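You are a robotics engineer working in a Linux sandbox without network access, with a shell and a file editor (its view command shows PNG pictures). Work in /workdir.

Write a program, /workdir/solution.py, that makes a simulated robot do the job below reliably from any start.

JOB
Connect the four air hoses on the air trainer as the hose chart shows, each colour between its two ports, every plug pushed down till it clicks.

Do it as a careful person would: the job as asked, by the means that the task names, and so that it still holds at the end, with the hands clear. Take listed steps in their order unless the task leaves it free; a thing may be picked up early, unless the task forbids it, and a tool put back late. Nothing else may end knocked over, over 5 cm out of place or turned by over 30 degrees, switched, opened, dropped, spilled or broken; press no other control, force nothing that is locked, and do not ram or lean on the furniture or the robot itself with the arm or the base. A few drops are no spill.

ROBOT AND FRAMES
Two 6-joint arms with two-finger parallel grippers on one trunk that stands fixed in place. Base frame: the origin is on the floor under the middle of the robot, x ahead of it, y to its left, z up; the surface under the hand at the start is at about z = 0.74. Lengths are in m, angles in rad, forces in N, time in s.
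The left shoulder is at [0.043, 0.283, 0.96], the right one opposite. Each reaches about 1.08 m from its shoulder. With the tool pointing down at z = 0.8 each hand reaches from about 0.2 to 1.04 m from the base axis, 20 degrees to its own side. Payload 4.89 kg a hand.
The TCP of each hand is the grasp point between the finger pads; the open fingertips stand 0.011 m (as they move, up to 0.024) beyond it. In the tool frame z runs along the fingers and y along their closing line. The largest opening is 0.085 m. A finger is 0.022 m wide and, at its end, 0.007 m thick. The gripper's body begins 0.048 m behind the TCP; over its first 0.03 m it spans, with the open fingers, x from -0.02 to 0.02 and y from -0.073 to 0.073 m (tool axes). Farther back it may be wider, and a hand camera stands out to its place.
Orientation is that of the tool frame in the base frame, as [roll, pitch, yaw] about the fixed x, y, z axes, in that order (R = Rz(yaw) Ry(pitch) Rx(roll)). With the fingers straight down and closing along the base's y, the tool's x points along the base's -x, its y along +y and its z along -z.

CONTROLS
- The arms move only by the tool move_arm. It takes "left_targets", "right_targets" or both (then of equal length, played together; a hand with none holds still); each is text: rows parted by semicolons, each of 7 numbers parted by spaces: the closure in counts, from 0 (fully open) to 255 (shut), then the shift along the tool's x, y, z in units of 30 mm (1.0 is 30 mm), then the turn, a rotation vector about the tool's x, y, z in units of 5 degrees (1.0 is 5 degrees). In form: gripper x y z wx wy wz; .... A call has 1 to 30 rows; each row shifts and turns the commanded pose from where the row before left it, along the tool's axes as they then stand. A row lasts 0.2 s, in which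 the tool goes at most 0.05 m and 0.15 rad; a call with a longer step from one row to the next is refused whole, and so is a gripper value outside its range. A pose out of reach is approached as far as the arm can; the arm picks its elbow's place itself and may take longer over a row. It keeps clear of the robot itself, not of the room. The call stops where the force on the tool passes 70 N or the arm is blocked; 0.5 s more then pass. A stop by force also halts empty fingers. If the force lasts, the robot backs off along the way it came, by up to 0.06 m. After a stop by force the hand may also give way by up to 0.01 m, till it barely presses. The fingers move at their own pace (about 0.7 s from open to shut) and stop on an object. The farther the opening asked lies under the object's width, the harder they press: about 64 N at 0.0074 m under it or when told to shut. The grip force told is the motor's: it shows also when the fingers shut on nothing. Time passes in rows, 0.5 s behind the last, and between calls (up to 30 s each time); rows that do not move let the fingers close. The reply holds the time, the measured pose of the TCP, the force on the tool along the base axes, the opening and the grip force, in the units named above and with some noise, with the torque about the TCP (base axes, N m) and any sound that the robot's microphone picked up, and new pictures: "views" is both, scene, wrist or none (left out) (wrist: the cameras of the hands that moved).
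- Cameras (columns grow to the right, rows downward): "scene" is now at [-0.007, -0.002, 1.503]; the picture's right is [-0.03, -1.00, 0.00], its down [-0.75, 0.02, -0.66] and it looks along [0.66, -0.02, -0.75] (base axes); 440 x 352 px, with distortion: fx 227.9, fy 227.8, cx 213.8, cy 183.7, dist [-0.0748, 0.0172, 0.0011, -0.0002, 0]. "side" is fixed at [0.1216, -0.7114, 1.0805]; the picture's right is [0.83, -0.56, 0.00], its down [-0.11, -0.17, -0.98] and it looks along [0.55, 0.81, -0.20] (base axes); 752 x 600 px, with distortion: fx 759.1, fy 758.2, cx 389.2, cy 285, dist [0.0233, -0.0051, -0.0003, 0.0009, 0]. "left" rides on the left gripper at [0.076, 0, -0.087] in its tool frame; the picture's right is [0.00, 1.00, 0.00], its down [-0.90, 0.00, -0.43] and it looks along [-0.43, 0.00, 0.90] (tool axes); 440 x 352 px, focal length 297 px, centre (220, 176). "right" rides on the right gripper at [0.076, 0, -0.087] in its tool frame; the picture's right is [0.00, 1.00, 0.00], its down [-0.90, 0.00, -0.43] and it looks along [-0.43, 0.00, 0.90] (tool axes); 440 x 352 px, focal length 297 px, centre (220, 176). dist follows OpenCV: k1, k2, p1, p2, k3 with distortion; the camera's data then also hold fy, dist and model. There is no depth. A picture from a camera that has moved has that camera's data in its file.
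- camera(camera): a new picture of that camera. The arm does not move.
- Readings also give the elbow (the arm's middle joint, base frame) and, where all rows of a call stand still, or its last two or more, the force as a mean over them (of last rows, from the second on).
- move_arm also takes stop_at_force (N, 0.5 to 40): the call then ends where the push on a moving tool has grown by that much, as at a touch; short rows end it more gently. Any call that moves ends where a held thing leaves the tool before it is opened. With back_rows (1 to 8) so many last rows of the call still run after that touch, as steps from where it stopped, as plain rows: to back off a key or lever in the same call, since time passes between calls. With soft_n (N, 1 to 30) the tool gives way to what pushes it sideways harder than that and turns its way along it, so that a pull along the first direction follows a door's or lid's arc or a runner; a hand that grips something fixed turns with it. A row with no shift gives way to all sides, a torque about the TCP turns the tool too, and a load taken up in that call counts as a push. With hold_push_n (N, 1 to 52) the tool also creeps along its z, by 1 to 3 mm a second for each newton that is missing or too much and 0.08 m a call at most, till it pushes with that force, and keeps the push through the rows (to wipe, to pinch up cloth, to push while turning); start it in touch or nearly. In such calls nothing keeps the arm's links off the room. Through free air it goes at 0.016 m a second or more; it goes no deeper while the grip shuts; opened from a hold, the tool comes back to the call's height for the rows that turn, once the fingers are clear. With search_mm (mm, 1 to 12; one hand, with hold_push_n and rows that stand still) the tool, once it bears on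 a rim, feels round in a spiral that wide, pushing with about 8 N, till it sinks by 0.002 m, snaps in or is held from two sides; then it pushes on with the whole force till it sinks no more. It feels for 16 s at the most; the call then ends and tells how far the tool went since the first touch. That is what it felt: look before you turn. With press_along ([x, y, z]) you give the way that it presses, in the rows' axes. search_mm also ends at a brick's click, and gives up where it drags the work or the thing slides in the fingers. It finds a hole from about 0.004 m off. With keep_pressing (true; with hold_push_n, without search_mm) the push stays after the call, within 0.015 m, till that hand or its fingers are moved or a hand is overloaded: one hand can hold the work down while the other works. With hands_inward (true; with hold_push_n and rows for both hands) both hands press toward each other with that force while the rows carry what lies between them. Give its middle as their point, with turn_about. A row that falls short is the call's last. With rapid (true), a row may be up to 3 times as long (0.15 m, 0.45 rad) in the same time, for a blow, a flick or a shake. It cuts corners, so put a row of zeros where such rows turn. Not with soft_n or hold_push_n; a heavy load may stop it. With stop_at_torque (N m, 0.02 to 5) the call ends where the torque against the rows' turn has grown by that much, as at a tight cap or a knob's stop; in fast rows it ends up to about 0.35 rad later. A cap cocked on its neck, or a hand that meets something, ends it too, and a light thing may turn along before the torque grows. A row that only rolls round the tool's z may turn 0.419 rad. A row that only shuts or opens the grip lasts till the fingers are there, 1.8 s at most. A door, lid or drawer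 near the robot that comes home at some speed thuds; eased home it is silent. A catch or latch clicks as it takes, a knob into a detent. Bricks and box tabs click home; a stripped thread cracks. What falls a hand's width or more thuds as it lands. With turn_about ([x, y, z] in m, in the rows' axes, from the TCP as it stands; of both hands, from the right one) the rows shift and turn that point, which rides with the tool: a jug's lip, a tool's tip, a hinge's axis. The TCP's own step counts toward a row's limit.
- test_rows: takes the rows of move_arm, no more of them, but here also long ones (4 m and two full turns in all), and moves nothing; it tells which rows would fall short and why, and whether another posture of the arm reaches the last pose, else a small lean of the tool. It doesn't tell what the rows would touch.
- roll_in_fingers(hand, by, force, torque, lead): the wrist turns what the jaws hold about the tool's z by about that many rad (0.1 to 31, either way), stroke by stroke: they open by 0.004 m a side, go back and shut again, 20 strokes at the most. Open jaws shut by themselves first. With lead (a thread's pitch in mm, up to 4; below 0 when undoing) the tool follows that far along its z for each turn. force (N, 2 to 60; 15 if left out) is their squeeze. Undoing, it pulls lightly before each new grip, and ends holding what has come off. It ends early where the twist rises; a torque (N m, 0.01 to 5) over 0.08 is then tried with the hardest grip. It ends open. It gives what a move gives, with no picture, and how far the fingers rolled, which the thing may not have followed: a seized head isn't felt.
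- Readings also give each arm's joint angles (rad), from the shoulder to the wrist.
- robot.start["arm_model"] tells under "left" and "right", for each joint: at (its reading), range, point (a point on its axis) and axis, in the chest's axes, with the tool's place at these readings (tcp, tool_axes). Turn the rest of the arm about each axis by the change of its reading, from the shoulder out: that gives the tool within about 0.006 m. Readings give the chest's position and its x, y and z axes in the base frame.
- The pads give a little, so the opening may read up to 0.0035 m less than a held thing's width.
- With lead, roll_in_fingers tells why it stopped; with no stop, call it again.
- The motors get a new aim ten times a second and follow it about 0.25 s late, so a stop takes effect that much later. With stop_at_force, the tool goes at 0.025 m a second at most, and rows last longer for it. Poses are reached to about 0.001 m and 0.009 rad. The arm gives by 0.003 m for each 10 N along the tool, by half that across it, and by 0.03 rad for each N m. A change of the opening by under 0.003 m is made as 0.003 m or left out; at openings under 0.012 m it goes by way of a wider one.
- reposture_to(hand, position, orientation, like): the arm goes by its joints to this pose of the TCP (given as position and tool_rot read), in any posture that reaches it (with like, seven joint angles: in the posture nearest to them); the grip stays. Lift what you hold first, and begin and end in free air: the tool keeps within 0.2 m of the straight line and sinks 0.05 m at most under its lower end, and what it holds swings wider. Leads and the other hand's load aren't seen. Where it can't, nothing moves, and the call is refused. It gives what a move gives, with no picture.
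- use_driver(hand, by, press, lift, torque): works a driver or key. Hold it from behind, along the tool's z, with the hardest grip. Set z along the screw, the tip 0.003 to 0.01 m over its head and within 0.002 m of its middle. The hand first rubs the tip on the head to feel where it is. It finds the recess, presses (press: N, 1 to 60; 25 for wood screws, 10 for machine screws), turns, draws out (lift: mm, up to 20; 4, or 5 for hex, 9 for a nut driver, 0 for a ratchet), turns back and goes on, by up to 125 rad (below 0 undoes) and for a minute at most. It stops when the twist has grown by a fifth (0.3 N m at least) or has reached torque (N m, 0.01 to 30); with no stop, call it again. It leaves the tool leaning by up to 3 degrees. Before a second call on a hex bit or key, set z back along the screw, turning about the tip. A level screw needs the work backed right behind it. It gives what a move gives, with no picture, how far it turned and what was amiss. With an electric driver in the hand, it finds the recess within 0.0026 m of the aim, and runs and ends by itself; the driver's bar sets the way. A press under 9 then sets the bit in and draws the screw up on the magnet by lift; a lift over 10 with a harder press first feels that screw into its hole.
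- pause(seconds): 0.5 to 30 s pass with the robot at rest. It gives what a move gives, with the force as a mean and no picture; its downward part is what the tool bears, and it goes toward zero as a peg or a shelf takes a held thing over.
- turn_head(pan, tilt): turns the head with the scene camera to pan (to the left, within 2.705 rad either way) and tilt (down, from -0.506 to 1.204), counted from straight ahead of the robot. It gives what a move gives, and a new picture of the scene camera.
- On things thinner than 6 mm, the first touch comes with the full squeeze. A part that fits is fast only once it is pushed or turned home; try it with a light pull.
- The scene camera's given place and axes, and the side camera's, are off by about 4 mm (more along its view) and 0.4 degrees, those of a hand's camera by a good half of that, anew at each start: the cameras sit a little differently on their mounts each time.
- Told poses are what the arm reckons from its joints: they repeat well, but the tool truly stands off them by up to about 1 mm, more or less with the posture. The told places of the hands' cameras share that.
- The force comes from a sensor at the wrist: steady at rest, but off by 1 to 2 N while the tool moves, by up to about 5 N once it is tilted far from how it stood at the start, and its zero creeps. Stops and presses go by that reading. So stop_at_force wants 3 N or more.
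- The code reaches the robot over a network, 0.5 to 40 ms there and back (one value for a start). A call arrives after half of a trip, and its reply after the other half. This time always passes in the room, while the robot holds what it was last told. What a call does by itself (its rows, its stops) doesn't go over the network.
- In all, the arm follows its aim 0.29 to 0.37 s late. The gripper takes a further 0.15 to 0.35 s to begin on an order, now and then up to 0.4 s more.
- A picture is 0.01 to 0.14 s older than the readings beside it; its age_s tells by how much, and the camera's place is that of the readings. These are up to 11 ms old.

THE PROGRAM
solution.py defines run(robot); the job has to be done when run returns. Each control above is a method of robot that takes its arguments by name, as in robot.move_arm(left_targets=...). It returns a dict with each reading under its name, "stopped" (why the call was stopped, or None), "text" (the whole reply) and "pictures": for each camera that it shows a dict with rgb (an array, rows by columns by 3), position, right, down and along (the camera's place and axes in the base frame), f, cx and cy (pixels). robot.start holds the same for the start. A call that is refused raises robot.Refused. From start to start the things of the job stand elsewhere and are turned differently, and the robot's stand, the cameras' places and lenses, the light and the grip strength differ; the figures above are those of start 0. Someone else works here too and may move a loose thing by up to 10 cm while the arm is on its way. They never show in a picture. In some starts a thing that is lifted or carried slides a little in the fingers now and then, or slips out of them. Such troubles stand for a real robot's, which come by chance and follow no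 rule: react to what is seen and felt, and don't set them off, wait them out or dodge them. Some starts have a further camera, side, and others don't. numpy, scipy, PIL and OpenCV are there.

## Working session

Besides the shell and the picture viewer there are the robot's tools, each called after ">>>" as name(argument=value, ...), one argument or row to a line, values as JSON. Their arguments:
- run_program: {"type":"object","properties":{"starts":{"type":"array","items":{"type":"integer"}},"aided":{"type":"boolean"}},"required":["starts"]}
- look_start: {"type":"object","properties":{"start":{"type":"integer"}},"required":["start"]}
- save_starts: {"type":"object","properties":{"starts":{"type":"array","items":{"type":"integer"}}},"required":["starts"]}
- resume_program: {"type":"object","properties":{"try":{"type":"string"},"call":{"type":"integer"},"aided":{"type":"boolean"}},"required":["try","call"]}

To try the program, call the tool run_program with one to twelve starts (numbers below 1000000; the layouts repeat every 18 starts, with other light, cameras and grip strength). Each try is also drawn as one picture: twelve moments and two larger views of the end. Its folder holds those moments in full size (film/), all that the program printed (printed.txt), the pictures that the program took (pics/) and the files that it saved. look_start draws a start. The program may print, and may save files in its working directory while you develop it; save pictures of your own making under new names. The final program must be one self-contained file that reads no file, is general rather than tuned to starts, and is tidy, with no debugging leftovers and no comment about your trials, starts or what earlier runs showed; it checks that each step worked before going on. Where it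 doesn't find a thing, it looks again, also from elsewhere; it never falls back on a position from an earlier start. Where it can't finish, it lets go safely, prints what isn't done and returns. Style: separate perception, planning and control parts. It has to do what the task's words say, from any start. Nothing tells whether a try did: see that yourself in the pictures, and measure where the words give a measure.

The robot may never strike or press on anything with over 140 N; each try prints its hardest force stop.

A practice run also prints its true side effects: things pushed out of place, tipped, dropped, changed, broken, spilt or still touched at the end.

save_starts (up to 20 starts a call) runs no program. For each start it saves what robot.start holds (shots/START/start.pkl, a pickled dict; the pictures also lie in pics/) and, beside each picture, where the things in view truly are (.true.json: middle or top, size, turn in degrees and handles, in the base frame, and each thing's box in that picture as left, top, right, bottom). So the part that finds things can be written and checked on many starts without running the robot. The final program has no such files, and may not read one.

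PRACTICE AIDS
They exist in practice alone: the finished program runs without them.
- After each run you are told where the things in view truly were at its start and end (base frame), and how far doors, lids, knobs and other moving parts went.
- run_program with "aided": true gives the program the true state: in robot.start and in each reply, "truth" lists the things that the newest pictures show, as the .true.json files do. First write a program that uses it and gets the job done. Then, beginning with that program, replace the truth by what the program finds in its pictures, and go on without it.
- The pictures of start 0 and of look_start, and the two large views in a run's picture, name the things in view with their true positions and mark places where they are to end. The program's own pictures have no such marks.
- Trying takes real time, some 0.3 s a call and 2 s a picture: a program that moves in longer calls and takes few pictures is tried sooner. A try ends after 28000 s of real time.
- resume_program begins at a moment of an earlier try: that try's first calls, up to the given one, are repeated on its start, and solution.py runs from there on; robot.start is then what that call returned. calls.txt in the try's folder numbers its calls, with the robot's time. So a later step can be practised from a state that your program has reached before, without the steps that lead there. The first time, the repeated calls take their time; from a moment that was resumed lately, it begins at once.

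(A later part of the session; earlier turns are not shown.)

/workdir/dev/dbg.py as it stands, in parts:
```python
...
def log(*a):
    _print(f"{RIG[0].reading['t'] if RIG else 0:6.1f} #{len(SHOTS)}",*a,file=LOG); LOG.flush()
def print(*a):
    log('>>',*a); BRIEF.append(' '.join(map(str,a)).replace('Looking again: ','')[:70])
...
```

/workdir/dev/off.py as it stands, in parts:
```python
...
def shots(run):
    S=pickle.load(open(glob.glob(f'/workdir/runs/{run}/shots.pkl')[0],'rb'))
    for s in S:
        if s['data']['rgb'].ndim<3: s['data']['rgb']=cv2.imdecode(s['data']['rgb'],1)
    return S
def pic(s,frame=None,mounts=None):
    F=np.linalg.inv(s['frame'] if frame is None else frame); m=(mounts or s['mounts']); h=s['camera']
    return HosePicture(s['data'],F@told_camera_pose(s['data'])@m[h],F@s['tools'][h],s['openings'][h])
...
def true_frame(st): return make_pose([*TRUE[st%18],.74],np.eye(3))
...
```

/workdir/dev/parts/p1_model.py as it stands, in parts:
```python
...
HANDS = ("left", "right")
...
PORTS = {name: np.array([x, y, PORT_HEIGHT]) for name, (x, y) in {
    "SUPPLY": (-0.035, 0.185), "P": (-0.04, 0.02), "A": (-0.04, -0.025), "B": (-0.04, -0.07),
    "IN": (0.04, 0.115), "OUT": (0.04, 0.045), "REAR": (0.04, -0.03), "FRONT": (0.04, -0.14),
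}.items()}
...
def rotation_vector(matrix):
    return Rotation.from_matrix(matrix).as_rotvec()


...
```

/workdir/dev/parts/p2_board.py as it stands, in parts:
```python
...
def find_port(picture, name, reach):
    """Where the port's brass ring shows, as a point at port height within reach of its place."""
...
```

>>> run_program(
  starts=[16,12,15,17,13,8],
  aided=true,
)

```text
start 16: the program ran to its end; ended at 662 s after 258 calls; force stops 0; side effects: none; picture: runs/012_start16/film.png
truly, at the start (base frame, m): blue air hose middle [0.582, 0.019, 0.743]; blue hose plug middle [0.586, 0.171, 0.747], turned -35.0 degrees; blue hose plug middle [0.594, -0.133, 0.747], turned 162.0 degrees; yellow air hose middle [0.49, -0.063, 0.743]; yellow hose plug middle [0.475, 0.09, 0.747], turned 81.0 degrees; yellow hose plug middle [0.504, -0.216, 0.747], turned 108.0 degrees; red air hose middle [0.658, -0.052, 0.747]; red hose plug middle [0.708, 0.091, 0.758], turned 66.0 degrees; red hose plug middle [0.635, -0.203, 0.747], turned 97.0 degrees; green air hose middle [0.594, 0.028, 0.745]; green hose plug middle [0.644, 0.173, 0.747], turned 48.0 degrees; green hose plug middle [0.544, -0.118, 0.747], turned -138.0 degrees; teach pointer middle [0.602, 0.434, 0.797], turned -90.0 degrees; mast camera middle [0.672, 0.435, 0.779], turned 0.0 degrees; tool holder middle [0.638, 0.435, 0.754], turned -90.0 degrees
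truly, at the end (base frame, m): blue air hose middle [0.749, 0.129, 0.846]; blue hose plug middle [0.798, 0.065, 0.789], turned 32.0 degrees; blue hose plug middle [0.723, 0.135, 0.789], turned -97.0 degrees; yellow air hose middle [0.796, -0.012, 0.816]; yellow hose plug middle [0.798, -0.005, 0.789], turned 0.0 degrees; yellow hose plug middle [0.718, -0.03, 0.789], turned -97.0 degrees; red air hose middle [0.791, -0.056, 0.816]; red hose plug middle [0.798, -0.08, 0.789], turned 2.0 degrees; red hose plug middle [0.718, -0.076, 0.789], turned -97.0 degrees; green air hose middle [0.757, -0.126, 0.853]; green hose plug middle [0.798, -0.19, 0.789], turned 1.0 degrees; green hose plug middle [0.718, -0.12, 0.789], turned -69.0 degrees; teach pointer middle [0.602, 0.434, 0.797], turned -90.0 degrees; index pin middle [0.543, 0.61, 0.748], turned -90.0 degrees; mast camera middle [0.672, 0.435, 0.779], turned 0.0 degrees; tool holder middle [0.638, 0.435, 0.754], turned -90.0 degrees
rSUPPLY|IN|P|OUT|A|REAR|B|FRONT|All four hoses are connected. real 855

start 12: the program ran to its end; ended at 673 s after 268 calls; force stops 0; side effects: none; picture: runs/012_start12/film.png
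truly, at the start (base frame, m): blue air hose middle [0.628, 0.087, 0.743]; blue hose plug middle [0.646, 0.239, 0.747], turned 62.0 degrees; blue hose plug middle [0.615, -0.066, 0.747], turned 111.0 degrees; yellow air hose middle [0.512, -0.074, 0.743]; yellow hose plug middle [0.459, 0.07, 0.747], turned 96.0 degrees; yellow hose plug middle [0.566, -0.218, 0.747], turned 123.0 degrees; red air hose middle [0.638, 0.006, 0.743]; red hose plug middle [0.626, 0.159, 0.747], turned 108.0 degrees; red hose plug middle [0.65, -0.147, 0.747], turned 81.0 degrees; green air hose middle [0.605, -0.079, 0.743]; green hose plug middle [0.564, 0.069, 0.747], turned -38.0 degrees; green hose plug middle [0.651, -0.225, 0.747], turned -101.0 degrees; teach pointer middle [0.602, 0.484, 0.797], turned -90.0 degrees; mast camera middle [0.672, 0.485, 0.779], turned 0.0 degrees; tool holder middle [0.638, 0.485, 0.754], turned -90.0 degrees
truly, at the end (base frame, m): blue air hose middle [0.769, 0.184, 0.826]; blue hose plug middle [0.723, 0.184, 0.789], turned 76.0 degrees; blue hose plug middle [0.798, 0.115, 0.789], turned 60.0 degrees; yellow air hose middle [0.792, 0.054, 0.821]; yellow hose plug middle [0.798, 0.045, 0.789], turned 40.0 degrees; yellow hose plug middle [0.718, 0.02, 0.789], turned -98.0 degrees; red air hose middle [0.788, 0.0, 0.817]; red hose plug middle [0.798, -0.03, 0.789], turned 17.0 degrees; red hose plug middle [0.718, -0.025, 0.789], turned -97.0 degrees; green air hose middle [0.738, -0.081, 0.838]; green hose plug middle [0.798, -0.14, 0.789], turned 1.0 degrees; green hose plug middle [0.718, -0.07, 0.789], turned -97.0 degrees; teach pointer middle [0.602, 0.484, 0.797], turned -90.0 degrees; mast camera middle [0.672, 0.485, 0.779],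 turned 0.0 degrees; tool holder middle [0.638, 0.485, 0.754], turned -90.0 degrees; index pin middle [0.543, 0.66, 0.748], turned -90.0 degrees
SUPPLY|rIN|P|OUT|A|the fingers have little room at the red plug.|REAR|B|FRONT|All four hoses are connected. real 865

start 15: the program ran to its end; ended at 710 s after 285 calls; force stops 0; side effects: none; picture: runs/012_start15/film.png
truly, at the start (base frame, m): blue air hose middle [0.618, -0.019, 0.743]; blue hose plug middle [0.626, 0.134, 0.747], turned -28.0 degrees; blue hose plug middle [0.609, -0.173, 0.747], turned -161.0 degrees; yellow air hose middle [0.553, 0.06, 0.743]; yellow hose plug middle [0.551, 0.214, 0.747], turned 76.0 degrees; yellow hose plug middle [0.555, -0.093, 0.747], turned 103.0 degrees; red air hose middle [0.668, 0.071, 0.743]; red hose plug middle [0.654, 0.224, 0.747], turned 105.0 degrees; red hose plug middle [0.682, -0.082, 0.747], turned 79.0 degrees; green air hose middle [0.617, 0.169, 0.743]; green hose plug middle [0.627, 0.322, 0.747], turned -37.0 degrees; green hose plug middle [0.607, 0.016, 0.747], turned -142.0 degrees; teach pointer middle [0.652, 0.534, 0.797], turned -90.0 degrees; mast camera middle [0.722, 0.535, 0.779], turned 0.0 degrees; tool holder middle [0.688, 0.535, 0.754], turned -90.0 degrees
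truly, at the end (base frame, m): blue air hose middle [0.81, 0.233, 0.849]; blue hose plug middle [0.848, 0.165, 0.789], turned 37.0 degrees; blue hose plug middle [0.773, 0.235, 0.789], turned -98.0 degrees; yellow air hose middle [0.841, 0.103, 0.814]; yellow hose plug middle [0.848, 0.095, 0.789], turned 19.0 degrees; yellow hose plug middle [0.768, 0.07, 0.789], turned -99.0 degrees; red air hose middle [0.822, 0.063, 0.824]; red hose plug middle [0.848, 0.02, 0.789], turned 26.0 degrees; red hose plug middle [0.768, 0.025, 0.789], turned -98.0 degrees; green air hose middle [0.847, -0.052, 0.82]; green hose plug middle [0.848, -0.09, 0.789], turned -19.0 degrees; green hose plug middle [0.768, -0.02, 0.789], turned -106.0 degrees; teach pointer middle [0.652, 0.534, 0.797], turned -90.0 degrees; mast camera middle [0.722, 0.535, 0.779], turned 0.0 degrees; tool holder middle [0.688, 0.535, 0.754], turned -90.0 degrees
SUPPLY|the fingers have little room at the blue plug.|rrIN|P|rrOUT|A|REAR|B|FRONT|All four hoses are connected. real 919

start 17: the program ran to its end; ended at 681 s after 283 calls; force stops 0; side effects: none; picture: runs/012_start17/film.png
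truly, at the start (base frame, m): blue air hose middle [0.543, -0.1, 0.743]; blue hose plug middle [0.557, 0.053, 0.747], turned -30.0 degrees; blue hose plug middle [0.529, -0.252, 0.747], turned -163.0 degrees; yellow air hose middle [0.464, -0.085, 0.743]; yellow hose plug middle [0.455, 0.069, 0.747], turned 79.0 degrees; yellow hose plug middle [0.474, -0.238, 0.747], turned 106.0 degrees; red air hose middle [0.578, 0.003, 0.743]; red hose plug middle [0.561, 0.156, 0.747], turned 102.0 degrees; red hose plug middle [0.594, -0.15, 0.747], turned 83.0 degrees; green air hose middle [0.519, 0.094, 0.743]; green hose plug middle [0.51, 0.247, 0.747], turned -30.0 degrees; green hose plug middle [0.527, -0.059, 0.747], turned -135.0 degrees; teach pointer middle [0.552, 0.485, 0.797], turned -90.0 degrees; mast camera middle [0.622, 0.485, 0.779], turned 0.0 degrees; tool holder middle [0.588, 0.485, 0.754], turned -90.0 degrees
truly, at the end (base frame, m): blue air hose middle [0.726, 0.181, 0.847]; blue hose plug middle [0.748, 0.115, 0.789], turned 0.0 degrees; blue hose plug middle [0.673, 0.185, 0.789], turned -96.0 degrees; yellow air hose middle [0.741, 0.048, 0.811]; yellow hose plug middle [0.748, 0.044, 0.791], turned 1.0 degrees; yellow hose plug middle [0.668, 0.02, 0.789], turned -97.0 degrees; red air hose middle [0.738, 0.0, 0.819]; red hose plug middle [0.748, -0.03, 0.789], turned 24.0 degrees; red hose plug middle [0.668, -0.025, 0.789], turned -106.0 degrees; green air hose middle [0.705, -0.074, 0.849]; green hose plug middle [0.748, -0.14, 0.789], turned 2.0 degrees; green hose plug middle [0.668, -0.07, 0.789], turned -97.0 degrees; teach pointer middle [0.552, 0.485, 0.797], turned -90.0 degrees; mast camera middle [0.622, 0.485, 0.779],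 turned 0.0 degrees; tool holder middle [0.588, 0.485, 0.754], turned -90.0 degrees; index pin middle [0.493, 0.66, 0.748], turned -90.0 degrees
SUPPLY|IN|rrrrP|OUT|A|REAR|rB|FRONT|All four hoses are connected. real 905

start 13: the program ran to its end; ended at 1721 s after 707 calls; force stops 1, the hardest at 70 N; side effects: none; picture: runs/012_start13/film.png
truly, at the start (base frame, m): blue air hose middle [0.516, -0.143, 0.743]; blue hose plug middle [0.527, 0.01, 0.747], turned 55.0 degrees; blue hose plug middle [0.509, -0.296, 0.747], turned 110.0 degrees; yellow air hose middle [0.556, -0.231, 0.743]; yellow hose plug middle [0.543, -0.078, 0.747], turned 45.0 degrees; yellow hose plug middle [0.579, -0.382, 0.747], turned 116.0 degrees; red air hose middle [0.592, -0.111, 0.743]; red hose plug middle [0.591, 0.043, 0.747], turned 100.0 degrees; red hose plug middle [0.592, -0.264, 0.747], turned 74.0 degrees; green air hose middle [0.468, -0.062, 0.743]; green hose plug middle [0.441, 0.09, 0.747], turned -24.0 degrees; green hose plug middle [0.494, -0.213, 0.747], turned -128.0 degrees; teach pointer middle [0.552, 0.385, 0.797], turned -90.0 degrees; mast camera middle [0.622, 0.385, 0.779], turned 0.0 degrees; tool holder middle [0.588, 0.385, 0.754], turned -90.0 degrees
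truly, at the end (base frame, m): blue air hose middle [0.699, 0.081, 0.842]; blue hose plug middle [0.748, 0.016, 0.789], turned 2.0 degrees; blue hose plug middle [0.673, 0.085, 0.789], turned -96.0 degrees; yellow air hose middle [0.702, -0.052, 0.804]; yellow hose plug middle [0.668, -0.08, 0.789], turned 101.0 degrees; yellow hose plug middle [0.748, -0.054, 0.789], turned -105.0 degrees; red air hose middle [0.7, -0.108, 0.817]; red hose plug middle [0.668, -0.125, 0.789], turned -47.0 degrees; red hose plug middle [0.748, -0.13, 0.789], turned 123.0 degrees; green air hose middle [0.69, -0.178, 0.836]; green hose plug middle [0.748, -0.24, 0.789], turned 1.0 degrees; green hose plug middle [0.668, -0.17, 0.789], turned -97.0 degrees; teach pointer middle [0.552, 0.385, 0.797], turned -90.0 degrees; index pin middle [0.493, 0.56, 0.748], turned -90.0 degrees; mast camera middle [0.622, 0.385, 0.779], turned 0.0 degrees; tool holder middle [0.588, 0.385, 0.754], turned -90.0 degrees
SUPPLY|rIN|P|s|rrrrs|the yellow plug did not click into port OUT.|the fingers have little room at the yellow plug.|rrrrrrrrrrthe yellow plug did not click into port P.|rrP|rrrrrrrP|rs|rrrrrrrrthe red plug did not click into port A.|A|rP|REAR|B|FRONT|P|OUT|All four hoses are connected. real 2387

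start 8: the program ran to its end; ended at 1567 s after 724 calls; force stops 0; side effects: none; picture: runs/012_start8/film.png
truly, at the start (base frame, m): blue air hose middle [0.601, 0.023, 0.743]; blue hose plug middle [0.618, 0.175, 0.747], turned 57.0 degrees; blue hose plug middle [0.593, -0.13, 0.747], turned 122.0 degrees; yellow air hose middle [0.537, 0.096, 0.743]; yellow hose plug middle [0.53, 0.25, 0.747], turned 78.0 degrees; yellow hose plug middle [0.543, -0.057, 0.747], turned 105.0 degrees; red air hose middle [0.683, 0.168, 0.743]; red hose plug middle [0.691, 0.321, 0.747], turned 94.0 degrees; red hose plug middle [0.676, 0.014, 0.747], turned 109.0 degrees; green air hose middle [0.665, 0.103, 0.743]; green hose plug middle [0.673, 0.256, 0.747], turned 78.0 degrees; green hose plug middle [0.675, -0.05, 0.747], turned 120.0 degrees; teach pointer middle [0.652, 0.584, 0.797], turned -90.0 degrees; mast camera middle [0.722, 0.585, 0.779], turned 0.0 degrees; tool holder middle [0.688, 0.585, 0.754], turned -90.0 degrees
truly, at the end (base frame, m): blue air hose middle [0.797, 0.277, 0.842]; blue hose plug middle [0.848, 0.214, 0.789], turned 0.0 degrees; blue hose plug middle [0.773, 0.285, 0.789], turned -98.0 degrees; yellow air hose middle [0.846, 0.12, 0.825]; yellow hose plug middle [0.848, 0.144, 0.789], turned -118.0 degrees; yellow hose plug middle [0.768, 0.12, 0.789], turned -102.0 degrees; red air hose middle [0.844, 0.068, 0.813]; red hose plug middle [0.768, 0.075, 0.789], turned 75.0 degrees; red hose plug middle [0.848, 0.07, 0.789], turned 121.0 degrees; green air hose middle [0.781, 0.014, 0.836]; green hose plug middle [0.848, -0.041, 0.789], turned 113.0 degrees; green hose plug middle [0.768, 0.03, 0.789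], turned -97.0 degrees; teach pointer middle [0.652, 0.584, 0.797], turned -90.0 degrees; mast camera middle [0.722, 0.585, 0.779], turned 0.0 degrees
SUPPLY|the fingers met something beside the blue plug.|the fingers met something beside the blue plug.|the fingers met something beside the blue plug.|rrrIN|P|the fingers met something beside the yellow plug.|rrrrrrrrrrthe yellow plug did not click into port OUT.|rrrrrrs|rrrthe yellow plug did not click into port OUT.|rOUT|rA|rrrREAR|rrrrrB|rrrs|rrrrrrthe green plug did not click into port FRONT.|the green plug is not plainly seen in the fingers.|the green plug is not plainly seen in the fingers.|FRONT|All four hoses are connected. real 2122
```

```bash
cd /workdir/dev; cat > pr.sh <<'E'
#!/bin/sh
# pr.sh run from to : compact press traces
sed -n "/$2/,/$3/p" /workdir/runs/$1/log.txt | awk '/ z /{gsub(/[\[\]]/," "); printf "(%s %s %s|%s %s %s) ",$4,$5,$6,$8,$9,$10;next} /press/{print $NF;next} /plan_errand|choose/{next} {print substr($0,1,150)}'
E
sh pr.sh 012_start17 'insert P' 'OFFSET.*OUT'; grep check ../runs/012_start17/log.txt | cut -c1-90; python3 - <<'E'
from off import *
S=shots('012_start17')
for i,s in enumerate(S):
    for t in s['truth'] or []:
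        if t['name']=='yellow hose plug' and abs(t['centre'][0]-0.748)<0.003 and t['centre'][2]<0.8: print(i,round(s['t']),t['centre'][2],end='; ')
E
echo; python3 t21.py '012_start8'; python3 t21.py '012_start13'
```

```text
 308.5 #31 insert P 1.396 -> None
 308.5 #31 OFFSET right P 80 1.5 0.2 1.1
 339.4 #37 fit_held -> <yellow S[ 4.1  0.  35.1] a[0.67 0.   0.74] m0.93>
 339.4 #37 take left <yellow S[-222.9   83.1    7.9] a[-0.96 -0.29 -0.04] m0.92> <grip out[-0.04  0.    1.  ] lean42 d4.5 o27 c0.8> -> <yellow S[ 4.1 
 359.4 #38 fit_held -> <yellow S[ 4.1  0.  35.1] a[0.67 0.   0.74] m0.68>
(30. 28. 82.6|0. -0.4 -1.) (30.4 27.9 77.9|-0.8 1.2 3.4) (30.3 27.9 75.3|-1.9 1.7 8.5) (30.3 27.6 74.|-3.6 3.3 15.6) (29.9 27.5 72.|-1.6 2.3 21.5) (29.6 27.2 71.1|-2.6 3.1 29.1) (29.9 26.8 70.3|-2.9 0.2 35.9) (30.3 26.3 69.9|-4.3 -0.4 45.4) (30.3 26.5 68.6|-4.3 -4. 46.8)  375.2 #38    NOTE heard: snap
(30.4 26.8 66.|-7.1 -3.9 47.2) (31.5 27.4 67.2|2.7 2.4 1.6) click
 377.2 #38 insert OUT 1.047 -> None
 377.2 #38 OFFSET left OUT 60 1.0 -1.4 -1.6
 681.0 #70 check SUPPLY <blue S[-35.  185.   40.5] a[-0. -0. -1.] m0.90>
 681.0 #70 check IN <blue S[ 40. 115.  40.] a[-0. -0. -1.] m0.91>
 681.0 #70 check P <yellow S[-40.  20.  40.] a[-0. -0. -1.] m0.91>
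 681.0 #70 check OUT <yellow S[40.  45.  40.5] a[-0. -0. -1.] m0.87>
 681.0 #70 check A <red S[-40.  -25.   40.2] a[-0. -0. -1.] m0.92>
 681.0 #70 check REAR <red S[ 40. -30.  40.] a[-0. -0. -1.] m0.90>
 681.0 #70 check B <green S[-40.  -70.   40.2] a[-0. -0. -1.] m0.90>
 681.0 #70 check FRONT <green S[  40. -140.   40.] a[-0. -0. -1.] m0.90>
38 384 0.791; 39 387 0.791; 40 395 0.791; 41 398 0.791; 42 401 0.791; 43 407 0.791; 44 444 0.791; 45 461 0.791; 46 464 0.791; 47 471 0.791; 48 475 0.791; 49 479 0.791; 50 485 0.791; 51 505 0.791; 52 522 0.791; 53 524 0.791; 54 532 0.791; 55 535 0.791; 56 539 0.791; 57 545 0.791; 58 577 0.791; 59 602 0.791; 60 605 0.791; 61 613 0.791; 62 616 0.791; 63 620 0.791; 64 626 0.791; 65 646 0.791; 66 666 0.791; 67 668 0.791; 68 675 0.791; 69 677 0.791; 
012_start8 r6.0 g16.7 -1.8/-0.6/+1° > -1.3/-2.2/+0° SU | l4.5 g16.7 -4.6/-1.4/+1° > -5.0/-3.1/+0° IN | r6.0 g16.7 -1.4/-0.1/-0° > -0.6/-1.0/-0° P | l3.0 g17.3 -5.6/-1.2/+0° > -5.9/-3.1/-61° OU | l6.0 g16.3 -4.4/-1.6/+3° > -7.2/-4.3/+6° OU | l6.0 g16.7 -3.5/-1.1/+3° > -4.2/-2.8/-1° OU | l6.0 g16.7 -1.7/-3.1/+1° > -2.6/-3.1/+1° A | l3.0 g17.3 -3.8/-1.4/-0° > -4.5/-3.3/-47° RE | r6.0 g16.7 -1.9/-0.1/+0° > -0.7/-1.0/+0° B | l4.5 g17.3 -4.7/-1.5/+0° > -5.7/-3.4/+2° FR | r6.0 g16.7 -2.0/-1.8/+2° > -0.9/-2.7/+3° FR
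012_start13 r4.5 g16.6 -0.1/-0.2/-0° > -0.4/+0.4/-3° SU | l6.0 g16.6 -0.4/-0.5/+0° > -1.5/-0.3/-5° IN | r6.0 g16.6 +0.3/-0.1/+0° > -0.3/+0.6/-3° P | l4.5 g16.6 -1.5/-0.3/-0° > -1.3/+0.0/-48° OU | r6.0 g16.6 +0.4/-1.2/+2° > +0.6/+1.6/-16° P | l6.0 g16.3 +0.2/-0.5/+6° > -0.1/-0.4/-7° P | r6.0 g14.7 +1.0/-0.8/-72° > +1.2/-0.0/-21° P | r6.0 g16.6 +0.3/-0.5/-0° > +2.2/-0.8/-4° A | r6.0 g17.3 -0.1/-0.9/+1° > +0.1/-0.5/-82° A | r6.0 g15.4 -0.1/-1.4/+8° > -1.2/+0.0/-13° P | r3.0 g16.6 -0.3/-0.1/-2° > -0.4/-0.0/-6° RE | r6.0 g16.6 +0.4/-0.2/+0° > +0.6/+0.3/+0° B | r6.0 g16.6 -0.4/+0.5/+0° > -0.4/-0.2/+2° FR | r6.0 g15.4 +0.5/-0.6/+0° > -0.2/-0.3/+0° P | r6.0 g16.6 +0.8/-0.6/-0° > +0.6/-0.2/-46° OU
```

```bash
cd /workdir/dev; cat > t23.py <<'E'
from off import *
import os
for run in sorted(glob.glob('/workdir/runs/01[012]_*')):
    run=os.path.basename(run); st=int(run.split('start')[1]); S=shots(run)
    cal=[s for s in S if 'calibrate' in s['tag']]; s=S[-1]
    d=(s['frame'][:3,3]-true_frame(st)[:3,3])*1000
    seen=[sum(find_port(pic(c,s['frame'],s['mounts']),n,0.004) is not None for n in PORTS) for c in cal]
    print(run[4:],d.round(1),''.join(f"{c['camera'][0]}{n}" for c,n in zip(cal,seen)),*[(s['mounts'][h][:3,3]*1000).round(1) for h in HANDS],*[np.degrees(rotation_vector(s['mounts'][h][:3,:3])).round(1) for h in HANDS])
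E
python3 t23.py
```

```text
start0 [ 0.1  0.7 -0.5] l7l6l5l6r7r6r5r7 [-0.7 -1.5  0.1] [-0.4 -0.9 -5.8] [-0.  -0.   0.1] [ 0.2 -0.2  0.3]
start11 [ 0.3 -0.1 -1.3] l8l6l6l5r7r6r5r6 [ 1.6 -1.3 -1.4] [ 1.6 -0.2 -1.3] [-0.2 -0.2  0. ] [ 0.1 -0.4  0.3]
start4 [ 0.2 -0.3  0.5] l7l6l5l7r7r6r5r7 [-0.4 -0.1 -0.7] [-1.5  0.6 -1.3] [ 0.2  0.2 -0. ] [ 0.   0.2 -0.1]
start1 [ 0.2 -0.5  0.3] l7l6l5l7r7r6r5r7 [-0.5 -0.9  2.4] [-0.   0.5 -1.7] [ 0.  -0.1  0. ] [-0.2 -0.1  0.1]
start16 [ 0.3 -0.3 -0.5] l7l6l5l7r7r6r5r7 [-1.1  2.5  3.5] [ 0.5  0.3 -1.9] [ 0.1 -0.2 -0.1] [-0.1  0.2 -0.1]
start2 [ 0.4 -0.   0.2] l7l6l5l7r7r6r5r7 [-0.3  1.8 -0.6] [-0.4 -2.3  2.2] [-0.1 -0.   0. ] [-0.1 -0.2  0. ]
start3 [-0.  -0.4 -1. ] l7l6l5l7r7r6r6r6 [ 0.7 -0.9  4. ] [-1.2  0.  -0.6] [-0.3 -0.   0.3] [ 0.1 -0.4  0.3]
start7 [-0.2  0.1  0.4] l7l6l5l7r7r6r5r7 [-1.6 -0.4 -3.6] [-2.  -1.9  2.4] [-0.1  0.  -0.2] [ 0.  -0.3 -0. ]
start9 [-0.4 -0.1 -0.9] l7l6l5l7r7r6r5r7 [-1.2 -0.1 -1. ] [ 2.3 -0.4 -3.2] [-0.1 -0.1  0.3] [-0.2 -0.3  0.1]
start12 [-0.5 -0.2 -1. ] l7l6l5l7r7r6r5r7 [ 1.7  0.5 -4.9] [-0.2  0.3 -0.4] [-0.2  0.1 -0.4] [-0.3  0.2 -0.4]
start13 [-0.2 -0.1 -0.4] l7l6l5l7r7r6r5r7 [-1.1 -1.8  1.8] [-0.2  1.   0.4] [ 0.1 -0.  -0. ] [-0.1  0.3 -0.2]
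start15 [0.2 0.1 0.3] l7l6l5l7r7r6r5r7 [-1.   1.6  0.8] [ 1.5 -1.8 -0.6] [-0.2 -0.2  0.1] [-0.  0.  0.]
start16 [ 0.4 -0.3 -0.6] l7l6l5l7r7r6r5r7 [-1.   2.5  3.5] [ 0.5  0.4 -1.9] [ 0.1 -0.1 -0.1] [-0.   0.2 -0.1]
start17 [-0.2 -0.6 -0.5] l7l6l5l7r7r5r5r7 [0.3 1.6 0.7] [-1.   1.4 -1.6] [0.1 0.1 0.1] [-0.2  0.   0.1]
start8 [-0.1 -0.1 -2.4] l7l6l5l7r7r6r5r7 [ 0.2 -1.4  1.4] [2.1 0.2 0.1] [-0.3  0.   0.2] [ 0.  -0.2  0.2]
```

```bash
cd /workdir/dev; ls; wc -l parts/*; cat b.sh; cat parts/p1_model.py parts/p2_board.py
```

```text
b.sh
base.py
cal0.pkl
cal10.pkl
cal11.pkl
cal16.pkl
cal4.pkl
cal5.pkl
dbg.py
e1.py
e2.py
e3.py
e4.py
e5.py
e6.py
e7.py
m.py
off.py
parts
pr.sh
t1.py
t10.py
t11.py
t12.py
t13.py
t14.py
t15.py
t16.py
t17.py
t18.py
t19.py
t2.py
t20.py
t21.py
t22.py
t23.py
t3.py
t4.py
t5.py
t6.py
t7.py
t8.py
t9.py
util.py
  239 parts/p1_model.py
  210 parts/p2_board.py
  302 parts/p3_plug.py
  180 parts/p5_arm.py
  183 parts/p6_plan.py
  135 parts/p7_rig.py
  350 parts/p8_job.py
 1599 total
#!/bin/sh
cd /workdir/dev; cat parts/p*.py dbg.py > ../solution.py; python3 -m py_compile ../solution.py
"""Connect the four air hoses of the air trainer as its hose chart shows.

Each plug is picked up with the hand leaning along it, tipped upright, measured in the fingers
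with the hand's camera and pushed into its port till it clicks.

Unless said otherwise, places are in the trainer's frame: the origin is on the table under the
middle of its plate, x points to the chart, y to the left and z up. Lengths are in m.
"""
import itertools
from dataclasses import dataclass

import cv2
import numpy as np
from scipy.optimize import least_squares
from scipy.spatial import cKDTree
from scipy.spatial.transform import Rotation

# ======================================================================================
# Geometry, and the shapes of the things and of the hand
# ======================================================================================

UP = np.array([0.0, 0.0, 1.0])
HANDS = ("left", "right")
SIDE = {"left": 1, "right": -1}
OTHER = {"left": "right", "right": "left"}
COLOURS = ("blue", "yellow", "red", "green")

ROUGH_TABLE_HEIGHT = 0.74
PLATE_TOP = 0.008
PORT_HEIGHT = 0.040
PORTS = {name: np.array([x, y, PORT_HEIGHT]) for name, (x, y) in {
    "SUPPLY": (-0.035, 0.185), "P": (-0.04, 0.02), "A": (-0.04, -0.025), "B": (-0.04, -0.07),
    "IN": (0.04, 0.115), "OUT": (0.04, 0.045), "REAR": (0.04, -0.03), "FRONT": (0.04, -0.14),
}.items()}

# Boxes as (lowest corner, highest corner).
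TRAINER = {
    "plate": ((-0.073, -0.22, 0), (0.075, 0.22, PLATE_TOP)),
    "valve": ((-0.067, -0.125, 0), (-0.022, 0.043, PORT_HEIGHT)),
    "solenoid": ((-0.06, -0.166, 0), (-0.03, -0.125, 0.037)),
    "supply": ((-0.064, 0.161, 0), (-0.017, 0.209, PORT_HEIGHT)),
    "regulator": ((0.013, 0.025, 0), (0.058, 0.135, PORT_HEIGHT)),
    "gauge": ((0.025, 0.065, 0), (0.055, 0.095, 0.05)),
    "rear cap": ((0.013, -0.047, 0), (0.058, -0.013, PORT_HEIGHT)),
    "front cap": ((0.013, -0.157, 0), (0.058, -0.123, PORT_HEIGHT)),
    "barrel": ((0.026, -0.123, 0), (0.054, -0.047, 0.038)),
    "rod": ((0.032, -0.212, 0), (0.048, -0.157, 0.032)),
}
# The wall behind the table and the next work place on it, which the arms keep out of.
KEEP_OUT = (
    ((0.30, -2.0, 0), (2.0, 2.0, 2.0)),
    ((-0.24, 0.44, 0), (0.30, 2.0, 0.13)),
    ((-0.30, 0.56, 0), (0.30, 2.0, 0.35)),
    ((0.07, 0.39, 0), (0.30, 2.0, 0.28)),
)
WORK_AREA = ((-0.55, -0.47), (0.10, 0.44))

# The chart leans back behind the trainer; its diagram is a plan of the trainer to scale.
CHART_FOOT = np.array([0.0825, 0.0, 0.0])
CHART_SLOPE = np.array([np.sin(np.pi / 6), 0.0, np.cos(np.pi / 6)])
CHART_NORMAL = np.array([-CHART_SLOPE[2], 0.0, CHART_SLOPE[0]])
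CHART_HALF_WIDTH, CHART_HEIGHT = 0.21, 0.265
DIAGRAM_MIDDLE, DIAGRAM_SCALE = 0.1995, 0.885
CHART_COLOURED = (((0.047, 0.121), (0.147, 0.194)), ((0.152, 0.246), (-0.135, 0.177)))

STEM_LENGTH, STEM_RADIUS = 0.011, 0.003
HEX_LENGTH, BODY_LENGTH = 0.022, 0.028
PLUG_RADIUS, PLUG_HALF_FLATS, NECK_RADIUS = 0.00866, 0.0075, 0.0045
HOSE_LENGTH, HOSE_RADIUS = 0.27, 0.002

FULL_OPENING = 0.085
FINGER_HALF_WIDTH, FINGER_THICKNESS, PAD_LENGTH = 0.011, 0.007, 0.0375
CAMERA_PLACE = np.array([0.076, 0.0, -0.087])
CAMERA_LOOK = np.array([-0.43, 0.0, 0.903])

FINGER_SETBACK = 0.003     # from a held plug's shoulder back to the fingertips
HOVER = 0.028              # from a port up to the shoulder, where the held plug is measured
LANDING_DISTANCE = 0.24    # from a port to where the other plug of its hose is laid down
RESTING_DISTANCE = 0.19    # and to where a held plug is laid down to be taken anew
HARDEST_PUSH = 52.0        # N
HARDEST_TUG = 12.0         # N, on a hose that is carried
LEAST_IN_VIEW = 0.00012    # m^2 of a plug that a picture must show to count
# The hoses are connected from left to right, the hand on the right and the slack on the left.
FIRST_HEADING, SECOND_HEADING = np.radians(80), np.radians(60)   # of the fingers at a port
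LANDING_HEADING, RESTING_HEADING = np.radians(165), np.radians(205)   # from a port to a plug laid down
# Where the stem feels for a port, as (along the fingers, across them). A hand's camera tells
# least about how far from it the plug is, and the hose tends to tip the stem toward the hand.
SEARCH_PATTERN = 0.001 * np.array([(0.8, 0), (3, 0), (-1.4, 0), (5.2, 0), (1.5, 1.8), (1.5, -1.8),
                                   (7.4, 0), (-3.6, 0), (9.6, 0), (-5.8, 0)])


def unit(vector):
    vector = np.asarray(vector, float)
    return vector / np.maximum(np.linalg.norm(vector, axis=-1, keepdims=True), 1e-12)


def level(angle):
    """The horizontal unit vector at this angle from x."""
    return np.array([np.cos(angle), np.sin(angle), 0.0])


def wrap(angle):
    return (angle + np.pi) % (2 * np.pi) - np.pi


def turn(rotation_vector):
    return Rotation.from_rotvec(rotation_vector).as_matrix()


def rotation_vector(matrix):
    return Rotation.from_matrix(matrix).as_rotvec()


def make_pose(position, axes):
    pose = np.eye(4)
    pose[:3, :3], pose[:3, 3] = axes, position
    return pose


def axes_from(z_axis, rough_x):
    z_axis = unit(z_axis)
    y_axis = unit(np.cross(z_axis, rough_x))
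    return np.column_stack([np.cross(y_axis, z_axis), y_axis, z_axis])


def apply(pose, points):
    return np.asarray(points) @ pose[:3, :3].T + pose[:3, 3]


def shifted(pose, shift):
    return make_pose(pose[:3, 3] + shift, pose[:3, :3])


def box_corners(low, high):
    return np.array(list(itertools.product(*zip(low, high))))


def box_distance(points, boxes):
    """Signed distance from each point to the nearest of the boxes."""
    nearest = np.full(points.shape[:-1], np.inf)
    for low, high in boxes:
        excess = np.maximum(np.subtract(low, points), np.subtract(points, high))
        outside = np.linalg.norm(np.maximum(excess, 0), axis=-1)
        nearest = np.minimum(nearest, outside + np.minimum(excess.max(axis=-1), 0))
    return nearest


def chart_distance(points):
    excess = np.stack([(points - CHART_FOOT) @ CHART_NORMAL,
                       np.abs(points[..., 1]) - CHART_HALF_WIDTH,
                       points[..., 2] - CHART_HEIGHT], axis=-1)
    return excess.max(axis=-1)


def support_height(points):
    """Height of the table or the trainer under each point."""
    height = np.zeros(points.shape[:-1])
    for low, high in TRAINER.values():
        over = ((points[..., :2] >= low[:2]) & (points[..., :2] <= high[:2])).all(axis=-1)
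        height = np.where(over, np.maximum(height, high[2]), height)
    return height


def in_work_area(points):
    return ((points[..., :2] > WORK_AREA[0]) & (points[..., :2] < WORK_AREA[1])).all(axis=-1)


def fingertip_reach(opening):
    """How far the fingertips stand beyond the TCP; they swing on a link as they close."""
    return np.sqrt(0.05715 ** 2 - (opening / 2 - 0.0049) ** 2) - 0.0328


def finger_solids(opening):
    """Corner points, in the tool frame, of convex solids that make up both fingers."""
    tip, inner = fingertip_reach(opening), opening / 2
    pad = [(inner, tip), (inner + FINGER_THICKNESS, tip),
           (inner, tip - PAD_LENGTH), (inner + 0.013, tip - PAD_LENGTH)]
    links = [(inner, tip - PAD_LENGTH), (inner + 0.022, tip - PAD_LENGTH),
             (inner + 0.042, tip - 0.066), (0.075, -0.07), (0.004, -0.07)]
    return [np.array([(x, side * y, z) for y, z in outline for x in (-half_width, half_width)])
            for side in (-1, 1)
            for outline, half_width in ((pad, FINGER_HALF_WIDTH), (links, 0.017))]


@dataclass
class Plug:
    """A plug, by the middle of the face that its stem stands on and the way the stem points."""
    colour: str
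    shoulder: np.ndarray
    axis: np.ndarray
    corner: np.ndarray = None   # from the axis to one edge of the hexagon
    match: float = 0.0          # how well its outline fits the pictures, 0 to 1

    def __post_init__(self):
        rough = np.cross(self.axis, UP + [0.01, 0.02, 0]) if self.corner is None else self.corner
        self.corner = axes_from(self.axis, rough)[:, 0]

    def along(self, distance):
        """The point(s) on the axis this far ahead of the shoulder."""
        return self.shoulder + np.multiply.outer(distance, self.axis)

    @property
    def middle(self):
        return self.along(-BODY_LENGTH / 2)

    @property
    def slant(self):
        """How far it is from level or from standing on its stem, whichever is nearer (a sine)."""
        return self.axis[2] if self.axis[2] > -0.707 else np.hypot(*self.axis[:2])

    @property
    def port(self):
        """The name of the port that it stands in, or None."""
        near = [name for name, port in PORTS.items() if np.linalg.norm(self.along(0.004) - port) < 0.009]
        return near[0] if near and self.axis[2] < -0.85 else None

    def slid(self, distance):
        return Plug(self.colour, self.along(distance), self.axis, self.corner)

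    def rings(self, *sections):
        """The corners of hexagons around the axis, each given as (distance ahead, radius)."""
        angles = np.arange(6) * np.pi / 3
        spokes = (np.outer(np.cos(angles), self.corner)
                  + np.outer(np.sin(angles), np.cross(self.axis, self.corner)))
        return np.vstack([self.along(distance) + radius * spokes for distance, radius in sections])

    def body(self):
        return self.rings((0, PLUG_RADIUS), (-HEX_LENGTH, PLUG_RADIUS), (-BODY_LENGTH, NECK_RADIUS))

    def moved(self, pose):
        axes = pose[:3, :3]
        return Plug(self.colour, apply(pose, self.shoulder), axes @ self.axis, axes @ self.corner,
                    self.match)


class Setback(Exception):
    """A step did not work; the job goes on from a new look."""


# ======================================================================================
# Perception
# ======================================================================================

def ramp(value, zero_at, one_at):
    return np.clip((value - zero_at) / (one_at - zero_at), 0, 1)


def told_camera_pose(data):
    return make_pose(data["position"], np.column_stack([data["right"], data["down"], data["along"]]))


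class Picture:
    """A picture with its camera's pose and, for a hand camera, the hand's pose and opening."""

    def __init__(self, data, pose, tool=None, opening=None):
        self.pose, self.tool, self.opening = pose, tool, opening
        self.focal = np.array([data["f"], data.get("fy", data["f"])])
        self.centre = np.array([data["cx"], data["cy"]]) - 0.5
        rgb = np.ascontiguousarray(data["rgb"])
        if data.get("dist") is not None:
            lens = np.array([[self.focal[0], 0, self.centre[0]],
                             [0, self.focal[1], self.centre[1]], [0, 0, 1]])
            rgb = cv2.undistort(rgb, lens, np.asarray(data["dist"], float))
        self.rgb = cv2.GaussianBlur(rgb.astype(np.float32), (0, 0), 0.6)
        self.log = np.log(self.rgb + 6)
        self.free = np.ones(rgb.shape[:2], np.float32)
        if tool is not None:
            self.hide([apply(tool, solid) for solid in finger_solids(opening)], 3)

    @property
    def position(self):
        return self.pose[:3, 3]

    def project(self, points):
        local = (np.asarray(points) - self.position) @ self.pose[:3, :3]
        return local[..., :2] / np.maximum(local[..., 2:], 1e-3) * self.focal + self.centre

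    def rays(self, pixels):
        flat = (np.asarray(pixels, float) - self.centre) / self.focal
        return unit(np.concatenate([flat, np.ones_like(flat[..., :1])], axis=-1) @ self.pose[:3, :3].T)

    def scale_at(self, points):
        """Pixels to the metre at these points."""
        return self.focal[0] / np.maximum((points - self.position) @ self.pose[:3, 2], 1e-3)

    def sample(self, image, points):
        """The image's values where a 2-d array of points shows in it; 0 outside."""
        pixels = self.project(points).astype(np.float32)
        return cv2.remap(image, pixels[..., 0], pixels[..., 1], cv2.INTER_LINEAR)

    def shows(self, point):
        return self.sample(self.free, np.reshape(point, (1, 1, 3)))[0, 0] > 0.5

    def cover(self, solids, margin=0):
        """Mask of the pixels that these convex solids cover."""
        mask = np.zeros(self.free.shape, np.uint8)
        for corners in solids:
            pixels = np.round(np.clip(self.project(corners), -4000, 4000)).astype(np.int32)
            cv2.fillConvexPoly(mask, cv2.convexHull(pixels), 1)
        size = 2 * margin + 1
        return cv2.dilate(mask, cv2.getStructuringElement(cv2.MORPH_ELLIPSE, (size, size))) > 0

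    def hide(self, solids, margin):
        self.free[self.cover(solids, margin)] = 0


# ---- the trainer and its chart ----

def plane_grid(xs, ys, z):
    return np.stack([*np.meshgrid(xs, ys, indexing="ij"), np.full((len(xs), len(ys)), z)], axis=-1)


def trainer_features(log):
    """Brightness, blueness and greenness, weighted to count about alike."""
    red, green, blue = np.moveaxis(log, -1, 0)
    return np.dstack([0.5 * green, blue - red, 3 * (green - (red + blue) / 2)]).astype(np.float32)


def trainer_template(picture, middle, yaw, step):
    """How the trainer would look at this place, on the plane of its ports."""
    paints = {"plate": (170, 150, 130), "valve": (60, 85, 110), "supply": (135, 105, 55),
              "barrel": (170, 165, 165), "gauge": (190, 170, 160), "rod": (130, 115, 100)}
    half = np.round(np.array([0.14, 0.26]) / step).astype(int)
    canvas = np.full((*(2 * half + 1), 3), (78, 95, 78), np.float32)
    axes = turn(yaw * UP)
    camera = picture.position - middle
    chart = CHART_FOOT + [(s * CHART_SLOPE[0], y, s * CHART_SLOPE[2])
                          for s in (0, 0.3) for y in (-CHART_HALF_WIDTH, CHART_HALF_WIDTH)]
    solids = [(chart, (205, 190, 175))]
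    solids += [(box_corners(*box), paints.get(name, (55, 52, 52))) for name, box in TRAINER.items()]
    for corners, paint in solids:
        corners = (corners - PORT_HEIGHT * UP) @ axes.T
        flat = camera + (corners - camera) * (camera[2] / (camera[2] - corners[:, 2:]))
        pixels = np.round(flat[:, :2] / step + half).astype(np.int32)[:, ::-1]
        cv2.fillConvexPoly(canvas, cv2.convexHull(np.ascontiguousarray(pixels)), paint)
    return trainer_features(np.log(cv2.GaussianBlur(canvas, (0, 0), 0.8))), half


def find_trainer(picture, around, reach, height):
    """The trainer's rough pose in the picture's frame, and how well it matches (up to 1).

    It is sought within reach of the point around, on a table of the given height.
    """
    step, top = 0.004, height + PORT_HEIGHT
    xs = around[0] + np.arange(-reach - 0.14, reach + 0.14, step)
    ys = around[1] + np.arange(-reach - 0.26, reach + 0.26, step)
    grid = plane_grid(xs, ys, top)
    plan = trainer_features(picture.sample(picture.log, grid))
    seen = picture.sample(picture.free, grid) > 0.99
    if not seen.any():
        return None, 0.0
    plan[~seen] = np.median(plan[seen], axis=0)
    best_pose, best_match = None, 0.0
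    for yaw in np.radians(np.arange(-40, 41, 2)):
        template, half = trainer_template(picture, np.array([*around[:2], top]), yaw, step)
        _, match, _, (column, row) = cv2.minMaxLoc(
            cv2.matchTemplate(plan, template, cv2.TM_CCOEFF_NORMED))
        if match > best_match:
            place = [xs[row + half[0]], ys[column + half[1]], height]
            best_pose, best_match = make_pose(place, turn(yaw * UP)), match
    return best_pose, best_match


def find_port(picture, name, reach):
    """Where the port's brass ring shows, as a point at port height within reach of its place."""
    step, port = 0.0004, PORTS[name]
    sight = unit(port - picture.position)
    if picture.scale_at(port) * -sight[2] < 450:
        return None

    def window(half_width):
        offsets = np.arange(-round(half_width / step), round(half_width / step) + 1) * step
        return plane_grid(offsets, offsets, 0)

    radius = np.linalg.norm(window(0.0116), axis=-1)
    template = (radius > 0.0048) if name == "SUPPLY" else (radius > 0.0063) & (radius < 0.0095)
    template = cv2.GaussianBlur(template.astype(np.float32), (0, 0), 2)
    grid = window(0.0116 + reach) + port
    brass = picture.sample(picture.log[..., 0] - picture.log[..., 2], grid)
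    score = cv2.matchTemplate(brass, template, cv2.TM_CCOEFF_NORMED)
    _, best, _, (column, row) = cv2.minMaxLoc(score)
    if best < 0.6 or not (0 < row < len(score) - 1 and 0 < column < len(score) - 1):
        return None
    peak = [(line[0] - line[2]) / (2 * (line[0] - 2 * line[1] + line[2]) - 1e-9)
            for line in (score[row - 1:row + 2, column], score[row, column - 1:column + 2])]
    found = port + step * np.append(np.add((row, column), peak) - (len(score) - 1) / 2, 0)
    return found if picture.sample(picture.free, window(0.01) + found).min() > 0.5 else None


def calibrate(shots, frame):
    """Fit the trainer's pose and both cameras' mounts to the ports seen in the shots.

    A shot is (hand, camera data, tool pose in the base frame, opening). Gives the trainer's pose,
    the mounts, and for each hand how many sightings agree with them.
    """
    def unpack(values):
        trainer = frame @ make_pose(values[:3], turn(values[3] * UP))
        mounts = {hand: make_pose(part[:3], turn(part[3:]))
                  for hand, part in zip(HANDS, values[4:].reshape(2, 6))}
        return trainer, mounts

    def misses(values):
        trainer, mounts = unpack(values)
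        from_base = np.linalg.inv(trainer)
        errors = []
        for (hand, data, _, _), (picture, ports, pixels) in zip(shots, sightings):
            picture.pose = from_base @ told_camera_pose(data) @ mounts[hand]
            errors.append(picture.project(ports) - pixels)
        return errors

    def residuals(values):
        mount_spread = np.tile([0.002, 0.002, 0.004, 0.005, 0.005, 0.005], 2)
        return np.concatenate([2 * np.vstack(misses(values)).ravel(), values[4:] / mount_spread])

    values = np.zeros(16)
    for reach in (0.02, 0.008, 0.004):
        trainer, mounts = unpack(values)
        from_base = np.linalg.inv(trainer)
        sightings = []
        for hand, data, tool, opening in shots:
            picture = Picture(data, from_base @ told_camera_pose(data) @ mounts[hand],
                              from_base @ tool, opening)
            found = {name: find_port(picture, name, reach) for name in PORTS}
            names = [name for name in PORTS if found[name] is not None]
            sightings.append((picture, np.reshape([PORTS[name] for name in names], (-1, 3)),
                              picture.project(np.reshape([found[name] for name in names], (-1, 3)))))
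        values = least_squares(residuals, values, loss="soft_l1", f_scale=1.5, x_scale=0.003).x
    agreeing = dict.fromkeys(HANDS, 0)
    for (hand, *_), errors in zip(shots, misses(values)):
        agreeing[hand] += int((np.linalg.norm(errors, axis=1) < 2).sum())
    return *unpack(values), agreeing


def read_chart(picture):
    """For each colour, the two ports whose dots have it on the chart; None if it isn't clear."""
    offsets = np.arange(-0.008, 0.0081, 0.001)
    patch = np.multiply.outer(offsets, CHART_SLOPE)[:, None] + np.multiply.outer(offsets, [0, 1, 0])
    wiring = {colour: [] for colour in COLOURS}
    for name, (x, y, _) in PORTS.items():
        dot = CHART_FOOT + (DIAGRAM_MIDDLE + DIAGRAM_SCALE * x) * CHART_SLOPE + [0, DIAGRAM_SCALE * y, 0]
        shares = {colour: picture.sample(colour_share(picture.log, colour), dot + patch).mean()
                  for colour in COLOURS}
        runner_up, colour = sorted(shares, key=shares.get)[-2:]
        if shares[colour] < max(0.1, 3 * shares[runner_up]):
            return None
        wiring[colour].append(name)
    return wiring if all(len(ports) == 2 for ports in wiring.values()) else None
```

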